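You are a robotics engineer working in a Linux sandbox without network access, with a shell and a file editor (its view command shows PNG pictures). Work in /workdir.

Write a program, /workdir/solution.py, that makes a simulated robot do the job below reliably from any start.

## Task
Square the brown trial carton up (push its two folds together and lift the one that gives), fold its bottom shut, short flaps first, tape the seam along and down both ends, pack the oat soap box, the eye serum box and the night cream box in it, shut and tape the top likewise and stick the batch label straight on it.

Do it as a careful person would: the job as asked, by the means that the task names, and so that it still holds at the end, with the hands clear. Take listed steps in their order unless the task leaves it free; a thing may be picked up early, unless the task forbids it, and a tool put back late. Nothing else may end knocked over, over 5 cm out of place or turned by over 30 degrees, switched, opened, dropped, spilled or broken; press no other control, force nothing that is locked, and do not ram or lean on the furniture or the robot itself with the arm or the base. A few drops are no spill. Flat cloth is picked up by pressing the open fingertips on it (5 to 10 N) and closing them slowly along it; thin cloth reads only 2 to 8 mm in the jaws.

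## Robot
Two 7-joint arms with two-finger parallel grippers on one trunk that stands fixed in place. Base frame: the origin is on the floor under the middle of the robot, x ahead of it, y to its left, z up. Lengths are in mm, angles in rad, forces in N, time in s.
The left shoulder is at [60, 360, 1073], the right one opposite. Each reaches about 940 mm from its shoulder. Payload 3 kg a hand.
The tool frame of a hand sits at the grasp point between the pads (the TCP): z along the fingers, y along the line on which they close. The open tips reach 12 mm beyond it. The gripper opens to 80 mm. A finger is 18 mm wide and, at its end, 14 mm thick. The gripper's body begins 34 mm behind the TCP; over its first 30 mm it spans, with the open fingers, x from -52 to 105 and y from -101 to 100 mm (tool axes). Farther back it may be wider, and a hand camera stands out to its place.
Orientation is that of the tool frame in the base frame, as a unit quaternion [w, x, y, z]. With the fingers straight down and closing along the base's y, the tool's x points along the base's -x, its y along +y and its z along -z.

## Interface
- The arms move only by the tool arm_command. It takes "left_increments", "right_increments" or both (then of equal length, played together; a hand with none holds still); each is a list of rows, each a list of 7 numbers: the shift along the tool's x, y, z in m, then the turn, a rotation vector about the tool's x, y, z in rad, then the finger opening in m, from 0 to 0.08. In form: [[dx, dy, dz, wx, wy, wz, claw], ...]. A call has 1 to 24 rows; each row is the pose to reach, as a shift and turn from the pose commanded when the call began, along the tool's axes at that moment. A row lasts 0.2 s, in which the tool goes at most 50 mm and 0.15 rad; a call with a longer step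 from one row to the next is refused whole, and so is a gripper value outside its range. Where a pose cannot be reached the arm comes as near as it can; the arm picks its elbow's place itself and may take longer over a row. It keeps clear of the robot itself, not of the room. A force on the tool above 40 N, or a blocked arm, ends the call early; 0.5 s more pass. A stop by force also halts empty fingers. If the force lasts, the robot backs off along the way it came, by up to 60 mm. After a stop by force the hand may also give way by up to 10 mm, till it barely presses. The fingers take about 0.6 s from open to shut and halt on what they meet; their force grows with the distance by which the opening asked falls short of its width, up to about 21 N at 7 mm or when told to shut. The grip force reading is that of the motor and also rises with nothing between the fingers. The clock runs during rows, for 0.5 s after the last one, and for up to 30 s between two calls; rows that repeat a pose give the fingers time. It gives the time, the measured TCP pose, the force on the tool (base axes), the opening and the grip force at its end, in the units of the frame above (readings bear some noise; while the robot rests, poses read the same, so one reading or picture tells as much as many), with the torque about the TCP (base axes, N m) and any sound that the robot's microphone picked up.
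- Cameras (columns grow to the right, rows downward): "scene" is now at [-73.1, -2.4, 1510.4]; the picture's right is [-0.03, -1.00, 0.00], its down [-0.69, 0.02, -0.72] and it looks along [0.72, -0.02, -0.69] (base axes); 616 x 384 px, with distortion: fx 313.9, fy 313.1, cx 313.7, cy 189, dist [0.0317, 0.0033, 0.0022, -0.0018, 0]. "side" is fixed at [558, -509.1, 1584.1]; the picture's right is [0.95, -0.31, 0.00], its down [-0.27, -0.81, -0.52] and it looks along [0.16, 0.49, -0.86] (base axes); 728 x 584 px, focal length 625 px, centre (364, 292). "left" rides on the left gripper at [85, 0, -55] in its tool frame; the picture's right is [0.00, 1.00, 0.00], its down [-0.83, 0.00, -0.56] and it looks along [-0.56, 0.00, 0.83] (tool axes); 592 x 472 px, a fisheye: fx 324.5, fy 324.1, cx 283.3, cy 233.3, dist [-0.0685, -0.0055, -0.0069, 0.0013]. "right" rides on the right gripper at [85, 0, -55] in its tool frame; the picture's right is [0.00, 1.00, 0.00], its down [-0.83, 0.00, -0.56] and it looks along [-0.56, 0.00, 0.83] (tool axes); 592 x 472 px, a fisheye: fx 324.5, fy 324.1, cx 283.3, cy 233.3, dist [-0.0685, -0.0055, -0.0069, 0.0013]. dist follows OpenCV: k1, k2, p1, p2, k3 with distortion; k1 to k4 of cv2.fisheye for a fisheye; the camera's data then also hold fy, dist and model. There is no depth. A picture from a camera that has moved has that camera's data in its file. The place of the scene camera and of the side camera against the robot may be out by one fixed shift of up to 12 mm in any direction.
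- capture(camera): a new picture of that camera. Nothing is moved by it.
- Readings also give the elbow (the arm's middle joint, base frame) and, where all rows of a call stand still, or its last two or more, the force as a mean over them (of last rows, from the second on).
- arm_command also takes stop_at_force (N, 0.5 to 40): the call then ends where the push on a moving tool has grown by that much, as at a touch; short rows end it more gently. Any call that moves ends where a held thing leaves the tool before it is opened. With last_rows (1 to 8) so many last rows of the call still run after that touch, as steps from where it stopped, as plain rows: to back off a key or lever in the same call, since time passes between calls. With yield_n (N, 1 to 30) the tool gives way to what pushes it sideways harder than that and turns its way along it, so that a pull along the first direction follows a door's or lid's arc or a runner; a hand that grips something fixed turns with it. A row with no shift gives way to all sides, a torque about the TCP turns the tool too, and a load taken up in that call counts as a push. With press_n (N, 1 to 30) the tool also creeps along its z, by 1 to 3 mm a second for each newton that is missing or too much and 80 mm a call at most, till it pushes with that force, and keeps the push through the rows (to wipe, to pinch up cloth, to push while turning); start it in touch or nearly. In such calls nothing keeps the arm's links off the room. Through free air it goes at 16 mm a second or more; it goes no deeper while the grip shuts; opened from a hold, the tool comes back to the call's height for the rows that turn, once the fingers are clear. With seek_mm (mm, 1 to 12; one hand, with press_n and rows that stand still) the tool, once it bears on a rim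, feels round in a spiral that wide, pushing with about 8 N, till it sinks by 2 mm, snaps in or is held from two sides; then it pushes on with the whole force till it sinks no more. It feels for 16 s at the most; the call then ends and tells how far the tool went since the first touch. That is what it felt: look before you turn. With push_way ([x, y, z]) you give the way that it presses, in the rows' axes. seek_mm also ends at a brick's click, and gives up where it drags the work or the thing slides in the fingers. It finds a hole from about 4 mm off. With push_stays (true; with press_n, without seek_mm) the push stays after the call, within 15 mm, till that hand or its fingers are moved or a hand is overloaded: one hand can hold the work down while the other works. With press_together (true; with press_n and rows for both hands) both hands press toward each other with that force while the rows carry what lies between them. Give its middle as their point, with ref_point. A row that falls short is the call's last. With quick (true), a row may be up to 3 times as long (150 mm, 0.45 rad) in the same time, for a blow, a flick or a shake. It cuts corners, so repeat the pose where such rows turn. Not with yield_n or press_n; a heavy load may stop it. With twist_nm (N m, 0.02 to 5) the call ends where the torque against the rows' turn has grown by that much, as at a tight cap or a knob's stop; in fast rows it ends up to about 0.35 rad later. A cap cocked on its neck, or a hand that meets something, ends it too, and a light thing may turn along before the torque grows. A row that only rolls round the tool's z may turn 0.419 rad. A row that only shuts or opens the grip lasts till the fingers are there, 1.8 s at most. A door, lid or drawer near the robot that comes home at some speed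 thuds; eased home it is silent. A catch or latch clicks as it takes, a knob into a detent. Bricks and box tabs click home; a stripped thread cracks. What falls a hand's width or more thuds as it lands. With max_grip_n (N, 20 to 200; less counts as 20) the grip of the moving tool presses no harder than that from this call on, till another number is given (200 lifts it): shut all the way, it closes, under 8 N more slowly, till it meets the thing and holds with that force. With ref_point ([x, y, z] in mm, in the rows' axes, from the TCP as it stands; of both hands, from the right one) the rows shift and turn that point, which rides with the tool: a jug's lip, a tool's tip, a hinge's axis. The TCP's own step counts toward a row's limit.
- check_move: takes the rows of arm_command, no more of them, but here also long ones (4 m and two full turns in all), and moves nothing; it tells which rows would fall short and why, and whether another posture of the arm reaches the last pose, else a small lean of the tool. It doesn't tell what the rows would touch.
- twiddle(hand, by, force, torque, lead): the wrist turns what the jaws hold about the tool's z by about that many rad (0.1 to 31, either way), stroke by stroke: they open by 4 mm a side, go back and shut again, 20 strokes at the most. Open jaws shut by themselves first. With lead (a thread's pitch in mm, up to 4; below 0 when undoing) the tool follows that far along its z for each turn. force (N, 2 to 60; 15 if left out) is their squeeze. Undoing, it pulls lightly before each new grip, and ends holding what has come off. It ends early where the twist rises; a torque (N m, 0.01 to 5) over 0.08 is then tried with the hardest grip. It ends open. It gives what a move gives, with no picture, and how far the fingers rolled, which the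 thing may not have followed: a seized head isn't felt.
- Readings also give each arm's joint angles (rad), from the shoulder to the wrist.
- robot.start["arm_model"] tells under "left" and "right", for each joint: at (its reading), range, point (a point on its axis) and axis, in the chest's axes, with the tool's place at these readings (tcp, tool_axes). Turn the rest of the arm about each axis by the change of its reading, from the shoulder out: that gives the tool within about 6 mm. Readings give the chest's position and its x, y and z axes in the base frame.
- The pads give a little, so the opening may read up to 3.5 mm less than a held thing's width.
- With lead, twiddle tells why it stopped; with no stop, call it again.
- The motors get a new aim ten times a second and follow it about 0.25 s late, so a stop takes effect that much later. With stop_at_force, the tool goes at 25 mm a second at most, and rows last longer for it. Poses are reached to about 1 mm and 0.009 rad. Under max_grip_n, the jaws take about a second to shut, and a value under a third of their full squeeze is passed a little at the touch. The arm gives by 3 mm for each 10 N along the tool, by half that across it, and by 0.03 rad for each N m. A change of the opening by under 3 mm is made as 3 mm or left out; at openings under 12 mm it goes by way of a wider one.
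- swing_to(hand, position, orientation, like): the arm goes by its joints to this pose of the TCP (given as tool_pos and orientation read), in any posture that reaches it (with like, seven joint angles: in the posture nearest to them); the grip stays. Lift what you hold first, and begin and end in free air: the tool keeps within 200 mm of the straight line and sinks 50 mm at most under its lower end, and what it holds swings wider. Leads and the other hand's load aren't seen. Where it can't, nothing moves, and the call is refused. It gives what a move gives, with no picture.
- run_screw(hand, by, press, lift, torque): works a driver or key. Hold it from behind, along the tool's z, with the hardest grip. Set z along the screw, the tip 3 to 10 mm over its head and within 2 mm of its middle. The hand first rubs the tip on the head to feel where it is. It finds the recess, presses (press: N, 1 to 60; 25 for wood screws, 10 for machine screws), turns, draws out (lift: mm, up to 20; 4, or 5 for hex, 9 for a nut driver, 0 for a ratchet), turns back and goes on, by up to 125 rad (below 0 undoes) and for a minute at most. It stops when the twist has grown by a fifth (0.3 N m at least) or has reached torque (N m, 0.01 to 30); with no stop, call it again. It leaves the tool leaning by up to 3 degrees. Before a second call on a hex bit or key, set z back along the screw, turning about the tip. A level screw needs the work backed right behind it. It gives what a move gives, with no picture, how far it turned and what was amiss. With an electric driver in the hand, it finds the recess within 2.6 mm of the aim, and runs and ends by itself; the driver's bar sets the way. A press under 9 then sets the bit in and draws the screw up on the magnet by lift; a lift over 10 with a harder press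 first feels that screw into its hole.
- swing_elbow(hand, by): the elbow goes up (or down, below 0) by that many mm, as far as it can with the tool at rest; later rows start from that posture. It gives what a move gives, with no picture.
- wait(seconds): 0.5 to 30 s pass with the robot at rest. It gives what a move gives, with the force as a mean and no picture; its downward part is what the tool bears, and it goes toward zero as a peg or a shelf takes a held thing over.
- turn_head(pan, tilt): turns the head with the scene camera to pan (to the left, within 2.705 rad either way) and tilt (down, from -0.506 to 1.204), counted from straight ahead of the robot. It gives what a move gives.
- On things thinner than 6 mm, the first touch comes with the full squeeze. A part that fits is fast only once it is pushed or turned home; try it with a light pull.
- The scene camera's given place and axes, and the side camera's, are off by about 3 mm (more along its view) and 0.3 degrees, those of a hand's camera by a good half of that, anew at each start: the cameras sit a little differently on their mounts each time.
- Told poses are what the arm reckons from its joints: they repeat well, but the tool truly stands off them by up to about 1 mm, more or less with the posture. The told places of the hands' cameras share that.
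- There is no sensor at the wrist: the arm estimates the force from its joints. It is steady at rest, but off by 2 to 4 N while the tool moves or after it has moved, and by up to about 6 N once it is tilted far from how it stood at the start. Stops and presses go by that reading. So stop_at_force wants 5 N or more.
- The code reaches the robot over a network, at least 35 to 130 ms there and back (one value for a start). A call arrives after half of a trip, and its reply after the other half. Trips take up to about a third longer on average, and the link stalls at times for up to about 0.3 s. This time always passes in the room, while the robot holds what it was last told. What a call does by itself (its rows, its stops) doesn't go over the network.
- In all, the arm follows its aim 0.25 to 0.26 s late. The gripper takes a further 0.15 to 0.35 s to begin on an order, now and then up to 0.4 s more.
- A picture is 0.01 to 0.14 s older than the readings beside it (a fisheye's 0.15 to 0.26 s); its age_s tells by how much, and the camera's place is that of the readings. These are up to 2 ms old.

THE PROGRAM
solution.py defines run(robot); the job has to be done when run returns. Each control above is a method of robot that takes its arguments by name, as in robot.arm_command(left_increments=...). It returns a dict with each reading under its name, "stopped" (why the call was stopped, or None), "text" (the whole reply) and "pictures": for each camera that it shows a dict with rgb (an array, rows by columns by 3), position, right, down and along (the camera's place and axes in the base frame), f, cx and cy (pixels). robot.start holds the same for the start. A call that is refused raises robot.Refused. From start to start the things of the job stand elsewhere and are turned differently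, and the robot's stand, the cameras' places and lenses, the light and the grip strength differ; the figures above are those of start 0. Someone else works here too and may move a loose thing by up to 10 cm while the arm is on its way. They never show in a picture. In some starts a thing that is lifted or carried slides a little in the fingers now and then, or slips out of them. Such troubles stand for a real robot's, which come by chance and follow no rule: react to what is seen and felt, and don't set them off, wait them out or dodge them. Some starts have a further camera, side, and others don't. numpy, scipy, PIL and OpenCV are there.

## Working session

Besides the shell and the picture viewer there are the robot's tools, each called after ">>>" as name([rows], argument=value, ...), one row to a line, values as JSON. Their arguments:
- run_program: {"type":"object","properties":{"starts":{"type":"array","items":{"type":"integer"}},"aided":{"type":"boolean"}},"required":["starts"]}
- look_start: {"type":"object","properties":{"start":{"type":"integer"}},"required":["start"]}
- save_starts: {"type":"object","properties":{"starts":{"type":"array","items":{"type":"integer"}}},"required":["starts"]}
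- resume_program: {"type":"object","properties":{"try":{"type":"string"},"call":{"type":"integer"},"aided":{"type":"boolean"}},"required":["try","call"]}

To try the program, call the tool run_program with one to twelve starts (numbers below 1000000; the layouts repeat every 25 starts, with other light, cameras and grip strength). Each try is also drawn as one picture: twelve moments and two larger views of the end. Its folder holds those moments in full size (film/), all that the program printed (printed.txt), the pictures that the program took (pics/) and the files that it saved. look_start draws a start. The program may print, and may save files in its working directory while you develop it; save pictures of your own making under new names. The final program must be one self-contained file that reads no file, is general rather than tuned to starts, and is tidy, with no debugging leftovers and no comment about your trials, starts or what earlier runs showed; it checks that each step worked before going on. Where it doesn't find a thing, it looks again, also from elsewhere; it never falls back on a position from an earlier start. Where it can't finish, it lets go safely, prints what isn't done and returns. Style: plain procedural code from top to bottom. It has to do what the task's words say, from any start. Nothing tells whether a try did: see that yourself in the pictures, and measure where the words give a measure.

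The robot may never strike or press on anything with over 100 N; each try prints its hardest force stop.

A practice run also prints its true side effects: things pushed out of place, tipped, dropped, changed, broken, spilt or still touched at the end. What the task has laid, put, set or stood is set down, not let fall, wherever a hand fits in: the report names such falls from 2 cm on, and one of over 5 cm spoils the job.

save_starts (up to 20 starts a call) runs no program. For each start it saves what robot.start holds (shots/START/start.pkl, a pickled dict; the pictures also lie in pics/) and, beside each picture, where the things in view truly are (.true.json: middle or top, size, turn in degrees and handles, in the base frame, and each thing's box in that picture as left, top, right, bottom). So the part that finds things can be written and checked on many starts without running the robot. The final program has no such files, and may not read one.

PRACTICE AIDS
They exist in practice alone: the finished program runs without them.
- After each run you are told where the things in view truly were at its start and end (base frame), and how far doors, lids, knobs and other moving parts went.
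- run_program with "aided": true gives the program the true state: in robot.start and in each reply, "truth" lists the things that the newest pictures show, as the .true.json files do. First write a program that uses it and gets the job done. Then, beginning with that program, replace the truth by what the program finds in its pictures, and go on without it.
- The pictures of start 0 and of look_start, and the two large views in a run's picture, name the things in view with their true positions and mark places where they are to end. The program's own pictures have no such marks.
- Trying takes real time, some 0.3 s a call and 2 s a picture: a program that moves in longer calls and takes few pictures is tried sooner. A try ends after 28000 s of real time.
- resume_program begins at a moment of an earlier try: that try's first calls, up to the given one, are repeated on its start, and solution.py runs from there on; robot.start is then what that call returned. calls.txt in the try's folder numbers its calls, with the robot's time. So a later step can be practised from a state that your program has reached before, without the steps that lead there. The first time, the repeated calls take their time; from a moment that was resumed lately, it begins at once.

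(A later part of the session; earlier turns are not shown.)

```bash
cd /workdir; ls; ls src; wc -l src/[a-z]_*.py; cat src/a_motion.py
```

```text
__pycache__
brief
dev
lg
pics
runs
shots
solution.py
src
src_089
start0
a_motion.py
arms.py
b_vision.py
c_boxes.py
d_erect.py
e_tape.py
ed.py
f_pack.py
g_label.py
lint.py
mk.py
off.py
overlay.py
trace.txt
z_run.py
  298 src/a_motion.py
  339 src/b_vision.py
  171 src/c_boxes.py
  408 src/d_erect.py
  333 src/e_tape.py
   59 src/f_pack.py
  115 src/g_label.py
   86 src/z_run.py
 1809 total
"""Erects, tapes, packs, shuts and labels a carton with two arms.

Lengths are in mm and angles in degrees, in the base frame. A pose is (position, rotation matrix).
A step that cannot be finished raises RuntimeError; run() then lets go and says what is left.
"""
import contextlib
import itertools
import re

import cv2
import numpy as np
from scipy.spatial.transform import Rotation

HANDS = ("left", "right")
X, Y, UP = np.eye(3)
TABLE = 730.0
TIP = 12.6                        # from the TCP to the ends of the fingers
LENGTH, WIDTH = 223.0, 153.0      # the carton, from the middle of a wall to that of the opposite one
WALL, FLAP, CARD = 101.0, 75.0, 3.0
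END = (LENGTH + CARD) / 2         # from its middle to the outside of an end wall
FLAT = 372.0                      # the flat carton, from fold to fold
FEEDER_TOP = TABLE + 75
ROLLER = np.array([-191.5, -32.5, -15.4])      # the tape gun's roller, from the hand that holds it, in the gun's axes
COCKED = 7.5                      # that hand's lean on the handle, whose end so rests against it under the gun's weight
SAG = 1.5                         # how far the gun's weight turns that hand when the gun is level
LEG = 44.0                        # how far the roller runs down each end wall
LABEL_OUT = 33.0                  # from the seam to the middle of the label
BOXES = {"oat soap box": ("orange", (80.0, 52.0, 30.0)),
         "eye serum box": ("teal", (100.0, 34.0, 34.0)),
         "night cream box": ("purple", (52.0, 52.0, 40.0))}
# How a box is packed: its side of the seam, how far from the seam its middle and the TCP go, the tilt of the hand
# and the height at which its foot is let go.
STOWED = {"oat soap box": (1, 32.0, 24.0, -30.0, TABLE + 4),
          "night cream box": (-1, 45.0, 28.0, -27.0, TABLE + 9),
          "eye serum box": (1, 20.0, 20.0, -30.0, TABLE + 43)}
PARKED = {"oat soap box": 65.0, "night cream box": 160.0, "eye serum box": 266.0}      # from the table's front edge
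SLANT = 39.0                           # the azimuth of the seam while the flaps are folded and taped
BOTTOM_UP, UPRIGHT = 907.5, 834.0      # the height of the long flaps' hinges as the carton stands
OPEN, SPREAD, FOLDED, SHUT = (0, 0), (-41, 0), (44, 90), (90, 90)      # how far the long and short flaps are bent in
ELBOW_OUT = [-1.9, 0.83, 1.97, 2.27, -0.77, 1.36, 0.45]      # joint angles of an arm at rest
ELBOW_UP = [-0.15, -0.24, 0.0, 2.32, 0.0, 1.07, -0.15]

S = {}                            # the robot, its last reply, the poses and openings last asked, what is known


# ---------------------------------------------------------------- geometry

def vec(*numbers):
    return np.array(numbers, float)


def unit(v):
    return np.asarray(v, float) / np.linalg.norm(v)


def sin(degrees):
    return np.sin(np.radians(degrees))


def cos(degrees):
    return np.cos(np.radians(degrees))


def wrap(degrees, period=360.0):
    return (degrees + period / 2) % period - period / 2


def heading(degrees):
    return vec(cos(degrees), sin(degrees), 0)


def azimuth(v):
    return np.degrees(np.arctan2(v[1], v[0]))


def level(p, z):
    return vec(p[0], p[1], z)


def turned(axis, degrees):
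    return Rotation.from_rotvec(unit(axis) * np.radians(degrees)).as_matrix()


def axes(z, x):
    """Tool orientation with the fingers along z and the camera on the side of x."""
    z = unit(z)
    x = unit(x - z * np.dot(x, z))
    return np.column_stack([x, np.cross(z, x), z])


def facing(way, tilt=0.0):
    """Fingers down and the camera toward the azimuth way; the wrist leans that way by tilt."""
    return axes(-UP * cos(tilt) - heading(way) * sin(tilt), heading(way))


def by_tip(p, r):
    """The pose that has the ends of the fingers at p."""
    return p - TIP * r[:, 2], r


def shoulder(hand):
    return S["chest"] + vec(60, 360 if hand == "left" else -360, 0)


def in_reach(hand, pose):
    back = shoulder(hand) - (pose[0] - 207 * pose[1][:, 2])
    along = back @ pose[1][:, 2]
    return np.hypot(along, np.sqrt(back @ back - along ** 2) - 88) < 703


def roll_of(hand, pose):
    """How far the wrist is rolled from the middle of its range."""
    lean = Rotation.align_vectors([-UP], [pose[1][:, 2]])[0].as_matrix()
    middle = azimuth(pose[0] - shoulder(hand)) + (135 if hand == "left" else 225)
    return wrap(azimuth(lean @ pose[1][:, 0]) - middle), middle, Rotation.from_matrix(lean.T).as_rotvec()


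def can_take(hand, pose):
    return in_reach(hand, pose) and abs(roll_of(hand, pose)[0]) < 155


def drawn_back(pose, by):
    return pose[0] - by * pose[1][:, 2], pose[1]


def drawn_in(hand, pose):
    """The pose itself, or the first one toward the shoulder, at the same height, that the arm reaches."""
    while not in_reach(hand, pose):
        pose = pose[0] + 5 * unit((shoulder(hand) - pose[0]) * [1, 1, 0]), pose[1]
    return pose


def lattice(x0, x1, y0, y1, z0, z1):
    lines = [np.linspace(a, b, 2 + int(abs(b - a) / 14)) for a, b in ((x0, x1), (y0, y1), (z0, z1))]
    return np.stack(np.meshgrid(*lines), -1).reshape(-1, 3)


def hand_points(pose, opening):
    """Points that fill a hand: its body, the block behind it, the camera, the flange and the fingers."""
    parts = [(-20, 20, -101, 101, -105, -34), (-53, -30, -16, 16, -82, -44), (76, 111, -13, 13, -80, -48),
             (-44, 44, -44, 44, -150, -110)]
    for side in (-1, 1):
        parts += [(-9, 9, side * opening / 2, side * (opening / 2 + 14), -8, TIP),
                  (-9, 9, side * opening / 2, side * (opening / 2 + 27), -34, -15)]
    return pose[0] + np.vstack([lattice(*part) for part in parts]) @ pose[1].T


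def room(points, blocks):
    """How far points stay from upright blocks, each given as (middle of its foot, azimuth, size)."""
    return min([(np.abs((points - p - UP * size[2] / 2) @ turned(UP, yaw)) - vec(*size) / 2).max(1).min()
                for p, yaw, size in blocks], default=np.inf)


# ---------------------------------------------------------------- moving

def measured(hand):
    w, x, y, z = S["last"][hand + "_orientation"]
    return vec(*S["last"][hand + "_tool_pos"]), Rotation.from_quat([x, y, z, w]).as_matrix()


def force(hand):
    return vec(*S["last"][hand + "_wrist_force"])


def gap(hand):
    return S["last"][hand + "_finger_gap"]


def need(good, trouble):
    if not good:
        raise RuntimeError(trouble)


def blend(a, b, t):
    turn = Rotation.from_matrix(a[1].T @ b[1]).as_rotvec()
    return a[0] + (b[0] - a[0]) * t, a[1] @ Rotation.from_rotvec(turn * t).as_matrix()


def rows_for(paths, step, turn):
    """Cuts each hand's list of poses into the same number of short steps."""
    dense = {hand: [] for hand in paths}
    at = {hand: S["aim"][hand] for hand in paths}
    for k in range(max(map(len, paths.values()))):
        goal = {hand: path[min(k, len(path) - 1)] for hand, path in paths.items()}
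        count = max(max(np.linalg.norm(goal[hand][0] - at[hand][0]) / step,
                        Rotation.from_matrix(at[hand][1].T @ goal[hand][1]).magnitude() / turn) for hand in paths)
        count = max(1, int(np.ceil(count - 1e-6)))
        for hand in paths:
            dense[hand] += [blend(at[hand], goal[hand], (i + 1) / count) for i in range(count)]
        at = goal
    return dense


def attempt(paths, step=40.0, turn=0.13, claw=None, **options):
    """Moves hands through lists of poses, in step with each other. Returns why they stopped early, or None."""
    if claw is not None:
        S["claw"].update({hand: float(np.clip(claw, 0, 80)) for hand in paths})
    dense = rows_for(paths, step, turn)
    for first in range(0, len(next(iter(dense.values()))), 24):
        part = {hand: [S["aim"][hand]] + poses[first:first + 24] for hand, poses in dense.items()}
        rows = {hand + "_increments": [
            [*map(float, poses[0][1].T @ (p - poses[0][0]) / 1000),
             *map(float, Rotation.from_matrix(poses[0][1].T @ r).as_rotvec()), S["claw"][hand] / 1000]
            for p, r in poses[1:]] for hand, poses in part.items()}
        S["last"] = S["robot"].arm_command(**rows, **options)
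        S["sounds"] += re.findall(r"\w+", " ".join(re.findall(r"heard:(.*)", S["last"]["text"])))
        why = S["last"]["stopped"] or ("out of reach" if "out of reach" in S["last"]["text"] else None)
        for hand, poses in part.items():
            if why and "lies on the row's line" in why:
                row = int(re.search(r"row (\d+)", why).group(1))
                near = poses[max(0, row - 3):row + 1]
                fine = [blend(a, b, t) for a, b in zip(near, near[1:]) for t in np.linspace(0, 1, 41)]
                S["aim"][hand] = min(fine, key=lambda pose: np.linalg.norm(pose[0] - measured(hand)[0]))
            else:
                S["aim"][hand] = measured(hand) if why or "press_n" in options else poses[-1]
        if why:
            for hand in HANDS:
                if hand not in paths and "force" in why:
                    S["aim"][hand] = measured(hand)
            return why
    return None


def follow(paths, **options):
    why = attempt(paths, **options)
    need(why is None, f"a move was stopped ({why})")


def move(hand, p=None, r=None, **options):
    aim = S["aim"][hand]
    follow({hand: [(aim[0] if p is None else p, aim[1] if r is None else r)]}, **options)


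def shift(hand, by, **options):
    move(hand, S["aim"][hand][0] + by, **options)


def both(pairs, **options):
    """Moves the two hands through a list of (left pose, right pose)."""
    follow({"left": [pair[0] for pair in pairs], "right": [pair[1] for pair in pairs]}, **options)


def feel(hand, p, newtons=6.0):
    """Moves slowly toward p. Tells whether the hand met something on the way."""
    why = attempt({hand: [(p, S["aim"][hand][1])]}, step=5, stop_at_force=newtons)
    need(why is None or "force" in why, f"a move was stopped ({why})")
    return why is not None


def pause(seconds):
    S["last"] = S["robot"].wait(seconds=seconds)


def route(hand, pose, height):
    """Poses that lead up to a height, across and down to a pose, rolling the wrist the way that it can go."""
    start = S["aim"][hand]
    ends = [(level(p, max(p[2], height)), r) for p, r in (start, pose)]
    (roll0, middle0, lean0), (roll1, middle1, lean1) = roll_of(hand, ends[0]), roll_of(hand, ends[1])
    way0, way1 = middle0 + roll0, middle1 + roll1
    across = [(ends[0][0] + (ends[1][0] - ends[0][0]) * t,
               Rotation.from_rotvec(lean0 + (lean1 - lean0) * t).as_matrix() @ facing(way0 + (way1 - way0) * t))
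              for t in (0.25, 0.5, 0.75)]
    return [*[drawn_in(hand, stop) for stop in (ends[0], *across, ends[1])], pose]


def swing(hand, pose, posture=ELBOW_UP):
    """Takes a hand to a pose by the joints of its arm, which comes to a posture."""
    x, y, z, w = map(float, Rotation.from_matrix(pose[1]).as_quat())
    for p in pose[0] + [0 * UP, 25 * UP, 50 * UP]:
        with contextlib.suppress(S["robot"].Refused):
            S["last"] = S["robot"].swing_to(hand=hand, position=p.tolist(), orientation=[w, x, y, z], like=posture)
            S["aim"][hand] = p, pose[1]
            return
    raise RuntimeError("the arm finds no way to swing over")


def travel(hand, pose, height, **options):
    """Follows the route to a pose; where a joint comes to its end on the way, the arm swings over from high up."""
    why = attempt({hand: route(hand, pose, height)}, **options)
    if why == "out of reach":
        start, end = [drawn_in(hand, (level(p, max(p[2], 1080)), r)) for p, r in (S["aim"][hand], pose)]
        attempt({hand: [start]}, **options)
        swing(hand, end)
        why = attempt({hand: [pose]}, **options)
    need(why is None, f"a move was stopped ({why})")


def travel_both(pair, height, **options):
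    follow({hand: route(hand, pose, height) for hand, pose in zip(HANDS, pair)}, **options)


def rest(*hands, posture=ELBOW_UP):
    """Takes hands out of the way and brings their arms back to the same posture each time."""
    poses = {hand: (vec(520, 430 if hand == "left" else -430, 1080), facing(180)) for hand in hands}
    why = attempt({hand: route(hand, pose, 1050) for hand, pose in poses.items()})
    need(why in (None, "out of reach"), f"a move was stopped ({why})")
    for hand, pose in poses.items():
        swing(hand, pose, posture)
```

```bash
cd /workdir; cat src/c_boxes.py src/f_pack.py src/z_run.py
```

```text
# ---------------------------------------------------------------- the three boxes

def survey():
    """Finds the table's edges and, roughly, the boxes."""
    rest(*HANDS)
    S["last"] = S["robot"].turn_head(pan=0.0, tilt=0.8)
    picture = snapshot("scene")
    S["front"], S["edge"] = table_edges(picture)
    need(480 < S["front"] < 680 and S["edge"] < -250, "the table's edges were not found")
    print("   table", S["front"], S["edge"])  #DEV
    for name, (_, size) in BOXES.items():
        near = spot_box(picture, name)
        if near is not None:
            S["boxes"][name] = level(near, TABLE), 0.0, size


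def note_box(picture, name, near):
    box = locate_box(picture, name, near)
    if box is not None:
        S["boxes"][name] = box
    print("    box", name, box and (box[0][:2], round(box[1]), box[2][1]), "true", true(name))  #DEV
    return box


def find_box(name):
    """Looks for a box where it was last, then where the head sees it, then all over the table's right part."""
    sweep = [vec(x, S["edge"] + y, TABLE) for y in (120, 300, 480) for x in (660, 820)]
    for near in [S["boxes"].get(name, [None])[0], "head", *sweep]:
        if isinstance(near, str):
            rest("right")
            near = spot_box(snapshot("scene"), name)
        if near is not None and note_box(look_down("right", near, S["clear"]), name, near):
            return S["boxes"][name]
    raise RuntimeError(f"the {name} was not found")


def other_boxes(name):
    carton = [(*S["carton"], (LENGTH, WIDTH + 100, 178))] if "carton" in S else []
    return [box for other, box in S["boxes"].items() if other != name] + carton


def opening_for(box):
    return min(80.0, box[2][1] + 24)


def clearance(name, pose):
    """The room that the open right hand has at a pose, to the table and to the other boxes."""
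    points = hand_points(pose, opening_for(S["boxes"][name]))
    return min(room(points, other_boxes(name)), 2 * (points[:, 2].min() - TABLE))


def grasps(name):
    """Ways to take a box across its width, the handiest first, as (pose, the same pose with the pads upright)."""
    p, yaw, size = S["boxes"][name]
    found = []
    for way, tilt, aside, off in itertools.product(yaw + np.arange(0, 360, 90 if size[0] == size[1] else 180),
                                                   range(-40, 31, 10), range(-18, 19, 6), (0, -0.25, 0.25)):
        at = p + UP * (size[2] - 9 + 0.1 * abs(tilt)) + heading(way) * off * size[0]
        pose = at, turned(heading(way), aside) @ facing(way, tilt)
        if can_take("right", pose) and can_take("right", drawn_back(pose, 110)):
            spare = clearance(name, pose)
            cost = abs(tilt) / 4 + abs(aside) + 24 * abs(off) + abs(roll_of("right", pose)[0]) / 30
            found += [(cost + 3 * max(0, 12 - spare), pose, (at, facing(way, tilt)))] * int(spare > 2)
    return [(pose, upright) for _, pose, upright in sorted(found, key=lambda entry: entry[0])]


def holds_box(name):
    return abs(gap("right") - S["boxes"][name][2][1] + 1.5) < 4.5


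def take_box(name, choose):
    """Picks a box up with the grasp that choose() names. Returns what choose() planned, or None if it failed."""
    box = S["boxes"][name]
    for _ in range(3):
        plan = choose(name)
        if plan is None:
            return None
        travel("right", drawn_back(plan[0], 110), S["clear"], claw=opening_for(box))
        before, box = box, note_box(snapshot("right"), name, box[0])
        if box is None:
            return None
        if np.linalg.norm(box[0] - before[0]) < 15 and abs(wrap(box[1] - before[1], 90)) < 10:
            break
    plan = choose(name)
    if plan is None:
        return None
    travel("right", drawn_back(plan[0], 60), 0, step=20)
    if not feel("right", plan[0][0], 7):
        attempt({"right": [plan[0]]}, claw=box[2][1] - 7)
        if holds_box(name) and not attempt({"right": [(plan[0][0] + 48 * UP, plan[0][1])]}, step=12):
            if holds_box(name):
                print("    grip", S["last"]["right_gripper_force"])  #DEV
                S["held"]["right"] = name, plan[0]
                return plan
    release_box(name)
    return None


def release_box(name):
    S["held"]["right"] = None
    move("right", claw=opening_for(S["boxes"][name]))
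    move("right", drawn_back(S["aim"]["right"], 110)[0], step=25)


def outward(p):
    """The azimuth from the right shoulder to a place. A hand that tilts along it need not spin its wrist."""
    return azimuth(p - shoulder("right"))


def parking(name):
    """A grasp for a box and the pose that sets it down in a row along the table's right edge."""
    p, yaw, size = S["boxes"][name]
    body = lattice(-size[0] / 2, size[0] / 2, -size[1] / 2, size[1] / 2, 0, size[2])
    places = [vec(x, S["edge"] + 62, TABLE) for x in np.arange(S["front"] + 65, 930, 10)]
    places = sorted((place for place in places if room(body + place, other_boxes(name)) > 10),
                    key=lambda place: abs(place[0] - S["front"] - PARKED[name]))
    ways = grasps(name)
    for place in places:
        for pose, (at, upright) in ways:
            way = azimuth(upright[:, 0])
            for turn in (turned(UP, outward(place) + 180 - way), turned(UP, outward(place) - way)):
                put = place + turn @ (at - p), turn @ upright
                if can_take("right", put) and clearance(name, put) > 8:
                    return pose, put, place
    return None


def pull_box(name):
    """Presses the fingertips on a box and draws it toward the shoulder."""
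    p, yaw, size = S["boxes"][name]
    out = heading(outward(p))
    top, r = by_tip(p + 14 * out + UP * (size[2] + 6), facing(outward(p), -40))
    travel("right", drawn_in("right", (top + 50 * UP, r)), S["clear"], claw=0)
    if feel("right", top - 8 * UP):
        low = S["aim"]["right"][0] - 4 * UP
        attempt({"right": [(low, r), (low - 80 * out, r)]}, step=8)
        S["boxes"][name] = p - 80 * out, yaw, size
    shift("right", 90 * UP, step=20)


def park_box(name):
    """Moves a box to the row along the table's right edge. Tells whether it lies there."""
    if not grasps(name) and np.linalg.norm((S["boxes"][name][0] - shoulder("right"))[:2]) > 760:
        pull_box(name)
        find_box(name)
    plan = take_box(name, parking)
    if plan:
        _, put, place = plan
        print("    park", name, plan[0][0], "lean", plan[0][1][:, 2] * 57, "->", place)  #DEV
        if not attempt({"right": route("right", (put[0] + 15 * UP, put[1]), put[0][2] + 48)}, step=25):
            attempt({"right": [(put[0] - 2 * UP, put[1])]}, step=5, stop_at_force=6)
            S["boxes"][name] = place, outward(place), S["boxes"][name][2]
        release_box(name)
    p, yaw, size = note_box(snapshot("right"), name, S["boxes"][name][0]) or find_box(name)
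    return abs(p[1] - S["edge"] - 62) < 15 and abs(wrap(yaw - outward(p), 90 if size[0] == size[1] else 180)) < 15


def park_boxes():
    """Sets the boxes aside, so that the carton has room."""
    for name in BOXES:
        find_box(name)
    waiting = sorted(BOXES, key=lambda name: S["boxes"][name][0][1])
    for _ in range(12):
        name = waiting.pop(0)
        if not park_box(name):
            waiting.append(name)
        if not waiting:
            return rest("right")
    raise RuntimeError("the boxes could not be set aside")


# ---------------------------------------------------------------- packing

def stowing(name):
    """A grasp with which the hand can follow a box down into the carton, or None."""
    p, yaw, size = S["boxes"][name]
    _, out, reach, tilt, _ = STOWED[name]
    for way in sorted(wrap(yaw + np.arange(0, 360, 90 if size[0] == size[1] else 180)), key=abs):
        pose = p + UP * (size[2] + 1) - heading(way) * (out - reach), facing(way, tilt)
        if can_take("right", pose) and can_take("right", drawn_back(pose, 110)) and clearance(name, pose) > 2:
            return (pose,)
    return None


def over_box(name):
    """The pose high over a parked box, with the fingers straight down."""
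    p = S["boxes"][name][0]
    return drawn_in("right", (level(p, 975), facing(outward(p))))


def stow(name):
    """Carries the box in the right hand into the carton and sets it down."""
    side, _, reach, tilt, floor = STOWED[name]
    size = S["boxes"][name][2]
    p, r = on_carton(0, side * reach, floor + size[2] + 1), facing(S["carton"][1] + side * 90, tilt)
    if abs(wrap(azimuth(S["aim"]["right"][1][:, 0]))) < 45:
        move("right", *over_box(name), step=25)
    travel("right", (level(p, 975), r), 975, step=30)
    if not feel("right", p + 30 * UP, 10):
        feel("right", p)
    show("set", "right")  #DEV
    need(measured("right")[0][2] < p[2] + 14, f"the {name} does not go down into the carton")
    move("right", claw=size[1] + 16)
    S["held"]["right"] = None
    move("right", level(p, 975), step=20)


def shows_inside(name):
    middle, yaw = S["carton"]
    view = chart(snapshot("right"), level(middle, TABLE + 40), heading(yaw), heading(yaw + 90), (104, 70), 1.5)
    print("    inside", name, [int(part.sum() * 2.25) for part in patches(view, tinted(view, BOXES[name][0]), 0, 60)])  #DEV
    return bool(patches(view, tinted(view, BOXES[name][0]), 0, 450))


def pack(name):
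    for _ in range(6):
        place_for_work(UPRIGHT, SPREAD)
        if shows_inside(name):
            del S["boxes"][name]
            return
        travel("right", over_box(name), 975)
        if take_box(name, stowing):
            stow(name)
        else:
            find_box(name)
            if stowing(name) is None:
                park_box(name)
    raise RuntimeError(f"the {name} could not be packed")


# ---------------------------------------------------------------- the job

def begin(robot):
    S.update(robot=robot, last=robot.start, chest=vec(*robot.start["chest position"]), sounds=[], boxes={}, clear=940.0)
    S.update({"camera error": np.zeros(3), "held": dict.fromkeys(HANDS)})
    S["aim"] = {hand: measured(hand) for hand in HANDS}
    S["claw"] = dict.fromkeys(HANDS, 80.0)


def stand_back():
    """Lets go of the carton, puts back the gun or a box that a hand carries and takes the hands out of the way."""
    if S["held"]["left"] == "gun" and gap("left") < 15:
        S["held"]["left"] = None
    if S["held"]["right"] and not holds_box(S["held"]["right"][0]):
        S["held"]["right"] = None
    if S["held"]["left"] == "gun":
        lay_gun_down()
    for hand in HANDS:
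        p, r = S["aim"][hand]
        if not S["held"][hand]:
            attempt({hand: [(p, r)]}, claw=max(S["claw"][hand], 16))
        p = p - 25 * r[:, 2] * (r[2, 2] > -0.5 and not S["held"][hand])
        attempt({hand: [(p, r), (level(p, max(p[2] + 70, 1010)), r)]}, step=15)
    if S["held"]["right"]:
        name, (p, r) = S["held"]["right"]
        travel("right", (p + 40 * UP, r), 975, step=25)
        feel("right", p)
        release_box(name)
    rest(*HANDS)


def persist(step, *values):
    """Does a step; where it fails, the hands stand back and it is begun again, three times in all."""
    for tries_left in (2, 1, 0):
        try:
            return step(*values)
        except (RuntimeError, S["robot"].Refused) as trouble:
            print("    TROUBLE", step.__name__, trouble, D["n"]); peek("trouble")  #DEV
            if STRICT: raise KeyError  #DEV
            if not tries_left:
                raise
            stand_back()


def give_up():
    """Lets go of everything and takes the hands clear, as far as that can be done."""
    try:
        stand_back()
        if S["held"]["left"] == "label":
            put_label_back()
            rest("left")
    except (RuntimeError, S["robot"].Refused) as trouble:
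        print(f"The hands could not be taken clear: {trouble}.")


def run(robot):
    begin(robot)
    steps = [("find the table", survey),
             ("set the boxes aside", park_boxes),
             ("square the carton", square_carton),
             ("turn it bottom up", turn_bottom_up),
             ("open out its bottom", open_out, BOTTOM_UP),
             ("fold the bottom shut", fold_flaps, BOTTOM_UP),
             ("tape the bottom", tape_shut, BOTTOM_UP),
             ("slide the carton clear", place_in_the_open, BOTTOM_UP),
             ("turn it upright", turn_upright),
             ("open out its top", open_out, UPRIGHT),
             *[(f"pack the {name}", pack, name) for name in STOWED],
             ("fold the top shut", fold_flaps, UPRIGHT),
             ("tape the top", tape_shut, UPRIGHT),
             ("slide the carton clear", place_in_the_open, UPRIGHT),
             ("lay the label on", lay_label, UPRIGHT + 1.5),
             ("press the label down", press_label, UPRIGHT + 1.5),
             ("put the tape gun back", return_gun),
             ("take the hands clear", rest, *HANDS)]
    for done, (_, step, *values) in enumerate(steps):
        if not FIRST <= done < LAST: continue  #DEV
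        mark(f"s{done}"); print(f"STEP {done} {_} @{D['n']} t={S['last']['time_s']:.0f}")  #DEV
        try:
            persist(step, *values)
        except (RuntimeError, robot.Refused) as trouble:
            print(f"Stopped: {trouble}. Not done: {', '.join(what for what, *_ in steps[done:])}.")
            return give_up()
    print("The carton is packed, taped and labelled.")
```

```bash
cd /workdir; cat src/b_vision.py
```

```text
# ---------------------------------------------------------------- seeing

def project(picture, points):
    """Pixel places (column, row) of points, and whether they lie in the picture."""
    d = points - picture["position"]
    x, y, z = d @ picture["right"], d @ picture["down"], d @ picture["along"]
    k = picture.get("dist", np.zeros(5))
    if picture.get("model") == "fisheye":
        r = np.maximum(np.hypot(x, y), 1e-9)
        a = np.minimum(np.arctan2(r, z), 1.4)
        scale = a * (1 + k[0] * a**2 + k[1] * a**4 + k[2] * a**6 + k[3] * a**8) / r
        u, v = x * scale, y * scale
        clear = (a < 0.93) & (v < 0.24)      # inside the lens's circle and above the hand's own fingers
    else:
        x, y = np.clip(x / np.maximum(z, 1e-3), -3, 3), np.clip(y / np.maximum(z, 1e-3), -3, 3)
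        r2 = x * x + y * y
        scale = 1 + k[0] * r2 + k[1] * r2**2 + k[4] * r2**3
        u = x * scale + 2 * k[2] * x * y + k[3] * (r2 + 2 * x * x)
        v = y * scale + k[2] * (r2 + 2 * y * y) + 2 * k[3] * x * y
        clear = z > 0
    column, row = picture["f"] * u + picture["cx"], picture.get("fy", picture["f"]) * v + picture["cy"]
    rows, columns = picture["rgb"].shape[:2]
    return column, row, clear & (column >= 1) & (column < columns - 2) & (row >= 1) & (row < rows - 2)


def colours_at(picture, points):
    column, row, seen = project(picture, points)
    return cv2.remap(picture["rgb"], column.astype(np.float32), row.astype(np.float32), cv2.INTER_LINEAR), seen


def snapshot(camera):
    """A new picture, with the colour that the grey table has in it."""
    if camera != "scene":
        pause(0.5)
    picture = dict(S["robot"].capture(camera=camera)["pictures"][camera])
    if camera == "right":
        picture["position"] = picture["position"] - S["aim"]["right"][1] @ S["camera error"]
    return with_grey(picture)


def with_grey(picture):
    xs, ys = np.meshgrid(np.arange(610, 900, 4.0), np.arange(-550, 850, 4.0))
    rgb, seen = colours_at(picture, np.dstack([xs, ys, np.full_like(xs, TABLE)]))
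    rgb = rgb[seen & (rgb.min(2) > 70)].astype(float)
    tint = 1 - rgb.min(1) / rgb.max(1)
    dull = rgb[tint <= np.percentile(tint, 10) + 0.08] if len(rgb) > 200 else np.full((1, 3), 150.0)
    picture["grey"] = np.median(dull, axis=0)
    return picture


def chart(picture, origin, across, along, size, grain):
    """The picture redrawn on a plane round origin: columns run across, rows along, grain mm to a cell."""
    us, vs = [np.arange(-half, half + grain / 2, grain) for half in size]
    points = origin + us[None, :, None] * across + vs[:, None, None] * along
    rgb, seen = colours_at(picture, points)
    rgb = (cv2.GaussianBlur(rgb.astype(np.float32), (0, 0), 0.8) + 4) / (picture["grey"] + 4)
    return {"eye": vec(*picture["position"]), "points": points, "seen": seen, "grain": grain, "across": across,
            "along": along, "light": rgb.mean(2), "red": np.log(rgb[..., 0] / rgb[..., 1]),
            "yellow": np.log(rgb[..., 1] / rgb[..., 2])}


def from_above(picture, middle, size, grain, z=TABLE):
    """A chart of the level plane z, round the place where middle shows against that plane."""
    eye = vec(*picture["position"])
    return chart(picture, eye + (middle - eye) * (z - eye[2]) / (middle[2] - eye[2]), X, Y, size, grain)


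def tinted(view, colour):
    red, yellow, lit = view["red"], view["yellow"], view["seen"] & (view["light"] > 0.16)
    return lit & {"brown": (red * 0.5 + yellow * 0.87 > 0.22) & (yellow > 0.15) & (red > 0.05),
                  "orange": (red > 0.2) & (red - 0.5 * yellow > 0.1) & (yellow > 0.08),
                  "teal": (red < -0.2) & (yellow > 0.3 * red),
                  "purple": (yellow < -0.17) & (red > 0.06),
                  "blue": (yellow < -0.12) & (red < -0.07) & (yellow < 0.45 * red),
                  "pale": (np.hypot(red, yellow) > 0.09) & (view["light"] > 1.05),
                  "grey": np.hypot(red, yellow) < 0.15,
                  "white": (np.hypot(red, yellow) < 0.2) & (view["light"] > 1.2)}[colour]


def patches(view, mask, join=0.0, least=100.0):
    """The parts of a mask, largest first; those less than join apart count as one."""
    mask = cv2.morphologyEx(mask.astype(np.uint8), cv2.MORPH_OPEN, np.ones((2, 2), np.uint8))
    size = 2 * int(join / view["grain"] / 2) + 1
    count, labels = cv2.connectedComponents(
        cv2.dilate(mask, cv2.getStructuringElement(cv2.MORPH_ELLIPSE, (size, size))))
    areas = np.bincount(labels[mask > 0], minlength=count) * view["grain"] ** 2
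    return [(labels == k) & (mask > 0) for k in np.argsort(-areas) if k and areas[k] >= least]


def filled(mask):
    """The convex outline of a mask, filled."""
    hull = cv2.convexHull(cv2.findNonZero(mask.astype(np.uint8)))
    return cv2.fillConvexPoly(np.zeros(mask.shape, np.uint8), hull, 1) > 0


def raised(view, point, z):
    """Where the line of sight through a point of a chart passes the height z."""
    return view["eye"] + (point - view["eye"]) * (z - view["eye"][2]) / (point[2] - view["eye"][2])


def shadow(view, parts):
    """The cells of a chart that convex parts, each given by its corners, would hide."""
    eye, corner = view["eye"], view["points"][0, 0]
    normal = np.cross(view["across"], view["along"])
    image = np.zeros(view["seen"].shape, np.uint8)
    for part in parts:
        d = part - eye
        d = eye - corner + d * ((corner - eye) @ normal / (d @ normal))[:, None]
        cells = np.clip(np.column_stack([d @ view["across"], d @ view["along"]]) / view["grain"], -9000, 9000)
        cv2.fillConvexPoly(image, cv2.convexHull(np.round(cells * 16).astype(np.int32)), 255, cv2.LINE_AA, 4)
    return cv2.erode(image, np.ones((3, 3), np.uint8)) / np.float32(510) + image / np.float32(510)


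def fit(view, mask, trusted, shape, guess, blurs=(12, 5, 2)):
    """The numbers for which shape(*numbers) best covers a mask, and the share of the two that then agrees."""
    numbers, target = vec(*guess), mask.astype(np.float32)
    for blur in blurs:
        def misfit(values):
            return cv2.GaussianBlur((shadow(view, shape(*values)) - target) * trusted, (0, 0),
                                    blur / view["grain"])[::2, ::2].ravel()
        for _ in range(8):
            now = misfit(numbers)
            slopes = np.column_stack([(misfit(numbers + d) - now) / 0.7 for d in 0.7 * np.eye(len(numbers))])
            change = -np.linalg.solve(slopes.T @ slopes + 1e-3 * np.eye(len(numbers)), slopes.T @ now)
            numbers += change / max(1.0, np.abs(change).max() / (2 * blur))
            if np.abs(change).max() < 0.04 * blur:
                break
    drawn = shadow(view, shape(*numbers)) > 0.5
    return numbers, (drawn & mask & trusted).sum() / max(1, ((drawn | mask) & trusted).sum())


def block(x, y, yaw, size, bottom=TABLE):
    """The corners of an upright block."""
    return np.array([vec(x, y, bottom + c * size[2]) + heading(yaw) * a * size[0] + heading(yaw + 90) * b * size[1]
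                     for a in (-0.5, 0.5) for b in (-0.5, 0.5) for c in (0, 1)])


def over_table(view, margin=8.0):
    points = view["points"]
    return view["seen"] & (points[..., 0] > S["front"] + margin) & (points[..., 1] > S["edge"] + margin)


def look_down(hand, p, height, way=180.0):
    """A picture of the hand's camera from above p, or from as near to there as the arm reaches."""
    travel(hand, drawn_in(hand, (level(p, height), facing(way))), height)
    return snapshot(hand)


def overview(picture):
    return chart(picture, vec(760, 150, TABLE), X, Y, (300, 800), 3.0)


def table_edges(picture):
    """The x of the table's front edge and the y of its right edge."""
    view = overview(picture)
    bare = tinted(view, "grey") & (view["light"] > 0.6)
    xs, ys = view["points"][0, :, 0], view["points"][:, 0, 1]
    rise = np.cumsum(bare[(ys > -330) & (ys < 620)].mean(0)[::-1] - 0.22)[::-1]
    front = xs[np.argmax(rise)]
    rise = np.cumsum(bare[ys < 0][:, (xs > front + 20) & (xs < front + 300)].mean(1)[::-1] - 0.4)[::-1]
    return front, ys[np.argmax(rise)]


def spot_box(picture, name):
    """Roughly where a box lies, from a picture of the whole table; None if it does not show."""
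    colour, size = BOXES[name]
    view = overview(picture)
    mask = tinted(view, colour) & over_table(view, -10) & (view["points"][..., 0] < 990)
    found = [raised(view, view["points"][part].mean(0), TABLE + 0.8 * size[2]) for part in patches(view, mask, 30, 400)]
    found = [p for p in found if p[1] < S["edge"] + 750]
    return found[0] if found else None


def locate_box(picture, name, near):
    """A box as (middle of its foot, azimuth of its length, size as it lies); None if it does not show in full."""
    colour, (length, width, height) = BOXES[name]
    view = from_above(picture, level(near, TABLE + height), (200, 200), 1.25)
    found = patches(view, tinted(view, colour) & over_table(view, -30), 36, 300)
    if not found:
        return None
    parts = cv2.connectedComponents((found[0] | tinted(view, "pale")).astype(np.uint8))[1]
    mask = filled(np.isin(parts, parts[found[0]]))
    middle = raised(view, view["points"][mask].mean(0), TABLE + height / 2)
    (_, _), (a, b), slant = cv2.minAreaRect(cv2.findNonZero(mask.astype(np.uint8)))
    tries = []
    for size, doubt in (((length, width, height), 0.0), ((length, height, width), 0.03)):
        for more in (0, 45, 90, 135) if length == width else (90 * (a < b),):
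            (x, y, yaw), share = fit(view, mask, view["seen"], lambda x, y, yaw: [block(x, y, yaw, size)],
                                     (*middle[:2], slant + more), (5, 2))
            if view["seen"][shadow(view, [block(x, y, yaw, size)]) > 0.5].mean() > 0.9:
                tries.append((share - doubt, (vec(x, y, TABLE), yaw, size)))
        if tries and max(share for share, _ in tries) > 0.9:
            break
    share, box = max(tries, key=lambda result: result[0], default=(0, None))
    return box if share > 0.8 else None


def carton_mask(view, near, within):
    """The brown patch that is the carton, with its holes and slits closed."""
    around = np.linalg.norm(view["points"][..., :2] - near[:2], axis=2) < within
    brown = (tinted(view, "brown") & over_table(view) & around).astype(np.uint8)
    size = 2 * int(4 / view["grain"]) + 1
    brown = cv2.morphologyEx(brown, cv2.MORPH_CLOSE, np.ones((size, size), np.uint8))
    found = patches(view, brown, 0, 8000)
    if not found:
        return None
    outline = cv2.findContours(found[0].astype(np.uint8), cv2.RETR_EXTERNAL, cv2.CHAIN_APPROX_SIMPLE)[0]
    return cv2.drawContours(np.zeros(brown.shape, np.uint8), outline, -1, 1, -1) > 0


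def locate_flat(picture):
    """The middle of the flat carton and the azimuth from its right fold to its left; None if it does not show."""
    view = overview(picture)
    mask = carton_mask(view, vec(720, S["edge"] + 550), 520)
    if mask is None:
        return None
    middle = view["points"][mask].mean(0)
    slant = wrap(cv2.minAreaRect(cv2.findNonZero(mask.astype(np.uint8)))[2], 90) + 90
    view = chart(picture, middle, X, Y, (230, 260), 2.0)
    mask = carton_mask(view, middle, 260)
    if mask is None:
        return None
    size = (FLAT, WALL + 2 * FLAP - 1, 8)
    (x, y, yaw), share = fit(view, mask, over_table(view), lambda x, y, yaw: [block(x, y, yaw, size)],
                             (*middle[:2], slant))
    return (vec(x, y, TABLE), yaw) if share > 0.9 else None


def look_from(hand, eye, way=0.0, tilt=-21.0):
    """A picture taken with the hand's camera at eye; by default it looks straight down."""
    r = facing(way, tilt)
    pose = drawn_in(hand, (eye - r @ vec(85, 0, -55), r))
    travel(hand, pose, max(pose[0][2] - 60, S["clear"]))
    return snapshot(hand)


def fit_carton(picture, corners, guess):
    """Fits the outline of corners(x, y, ...) to that of the carton against the bare table, as fit() does."""
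    view = chart(picture, vec(720, guess[1], TABLE), X, Y, (180, 380), 1.6)
    trusted = over_table(view, 14) & (view["points"][..., 0] < 872) & (view["points"][..., 1] > S["edge"] + 115)
    found = patches(view, tinted(view, "brown") & trusted, 8, 8000)
    if not found:
        return guess, 0.0
    mask = filled(found[0])
    middle = raised(view, view["points"][mask].mean(0), corners(*guess)[:, 2].max() - 20)
    start = guess[:2] if np.linalg.norm(middle[:2] - guess[:2]) < 45 else middle[:2]
    numbers, share = fit(view, mask, trusted, lambda *values: [corners(*values)], (*start, *guess[2:]), (24, 10, 4, 2))
    print("    fit", numbers, round(share, 3))  #DEV
    return numbers, share


def lying_tube(x, y, yaw, angle):
    """The corners of the open carton on its side, its end walls at an angle to the table."""
    lean = (WIDTH * cos(angle) / 2) * heading(yaw)
    bottom = block(x, y, yaw, (LENGTH + CARD - 1, WALL + 2 * FLAP - 4, 0))
    return np.vstack([bottom + lean, bottom - lean + UP * (WIDTH * sin(angle) + CARD)])


def lying_carton(x, y, yaw):
    """The corners of the carton on its side, with its bottom shut and its open top toward the robot."""
    return block(*(vec(x, y, 0) + (FLAP - CARD) / 2 * heading(yaw + 90))[:2], yaw,
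                 (LENGTH + CARD, WALL + FLAP + 1, WIDTH + CARD))


def standing_carton(x, y, yaw, hinge, long, short):
    """The corners of the carton on one end, with the long and short flaps at its other end bent in by these angles."""
    return np.vstack([block(x, y, yaw, (LENGTH + CARD, WIDTH + CARD, hinge - TABLE)),
                      block(x, y, yaw, (LENGTH - 1, WIDTH + CARD - 2 * FLAP * sin(long), 0), hinge + FLAP * cos(long)),
                      block(x, y, yaw, (LENGTH + CARD - 2 * FLAP * sin(short), WIDTH - 5, 0),
                            hinge - 4 + FLAP * cos(short))])


def tape_shows(picture, middle, across, along, reach):
    """Whether a band on both sides of a line is redder than the card beside it, up to reach from the middle."""
    view = chart(picture, middle, across, along, (56, reach), 2.0)
    beside = np.median(np.hstack([view["red"][:, :9], view["red"][:, -9:]]), axis=1)
    bands = np.minimum(view["red"][:, 21:24].mean(1), view["red"][:, 33:36].mean(1))
    print(f"    tape seen {view['seen'].mean():.2f} min {(bands - beside).min():.2f} med {np.median(bands - beside):.2f}")  #DEV
    return np.mean(bands - beside > 0.05) > 0.92


def gun_handle(x, y, yaw, bottom):
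    """The corners of the tape gun's handle; (x, y) is where the hand takes it."""
    return block(*(vec(x, y, 0) - 37 * heading(yaw))[:2], yaw, (127, 21, 30), bottom)


def handle_and_hub(x, y, yaw):
    hub = vec(x, y, TABLE + 55) + 88 * heading(yaw) + 25.5 * heading(yaw + 90)
    return [gun_handle(x, y, yaw, TABLE + 16), np.array([hub + 36 * heading(way) for way in range(0, 360, 20)])]


def locate_gun(picture):
    """Where the tape gun's handle is to be taken, its azimuth toward the roll and whether it is overturned; or None.

    The blue hub shows to the left of the blue handle's line; of an overturned gun, a part of it shows to the right.
    """
    view = chart(picture, vec(750, S["edge"] + 900, TABLE + 50), X, Y, (260, 380), 1.25)
    parts = [filled(part) for part in patches(view, tinted(view, "blue"), 4, 400)[:5]]
    for hub, handle in itertools.permutations(parts, 2):
        p, q = view["points"][hub].mean(0), view["points"][handle].mean(0)
        _, (a, b), slant = cv2.minAreaRect(cv2.findNonZero(handle.astype(np.uint8)))
        aside = wrap(azimuth(p - q) - slant - 90 * (a < b), 180)
        slender = max(a, b) > max(1.6 * min(a, b), 90 / view["grain"])
        if slender and 100 < np.linalg.norm(p - q) < 175 and abs(aside) < 32:
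            yaw, overturned = azimuth(p - q) - aside, aside < -8
            guess = *(q + 40 * heading(yaw))[:2], yaw
            if overturned:
                bare = view["seen"] & ((view["points"] - q) @ heading(yaw) < 30)
                (x, y, yaw), share = fit(view, handle, bare, lambda *at: [gun_handle(*at, TABLE + 6)], guess, (5, 2))
            else:
                (x, y, yaw), share = fit(view, hub | handle, view["seen"], handle_and_hub, guess, (5, 2))
            print("    gun", vec(x, y, yaw), round(share, 2), overturned, true("blue tape gun"))  #DEV
            if share > (0.75 if overturned else 0.6):
                return vec(x, y, TABLE), yaw, overturned
    return None


def label_in(view, way):
    """The middle of the label in a level chart and the azimuth of its blue end, which is roughly way; or None."""
    for part in patches(view, tinted(view, "white"), 0, 2000)[:4]:
        outline = cv2.findContours(part.astype(np.uint8), cv2.RETR_EXTERNAL, cv2.CHAIN_APPROX_SIMPLE)[0]
        solid = cv2.drawContours(np.zeros(part.shape, np.uint8), outline, -1, 1, -1)
        mask = cv2.morphologyEx(solid, cv2.MORPH_OPEN, cv2.getStructuringElement(cv2.MORPH_ELLIPSE, (13, 13))) > 0
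        if mask.any():
            _, (a, b), slant = cv2.minAreaRect(cv2.findNonZero(mask.astype(np.uint8)))
            *middle, z = view["points"][filled(mask)].mean(0)
            (x, y, yaw), share = fit(view, filled(mask), view["seen"], lambda *at: [block(*at, (100, 76, 0), z)],
                                     (*middle, way + wrap(slant + 90 * (a < b) - way, 180)), (4, 2))
            print("    white", vec(x, y, yaw), round(share, 2), true("batch label"))  #DEV
            if share > 0.85:
                return vec(x, y, z) + 7 * heading(yaw), yaw
    return None


def locate_label(picture):
    """The middle of the label on its feeder and the azimuth from its free end inward; None if it does not show."""
    return label_in(chart(picture, vec(700, S["edge"] + 870, FEEDER_TOP), X, Y, (220, 220), 1.0), 0.0)
```

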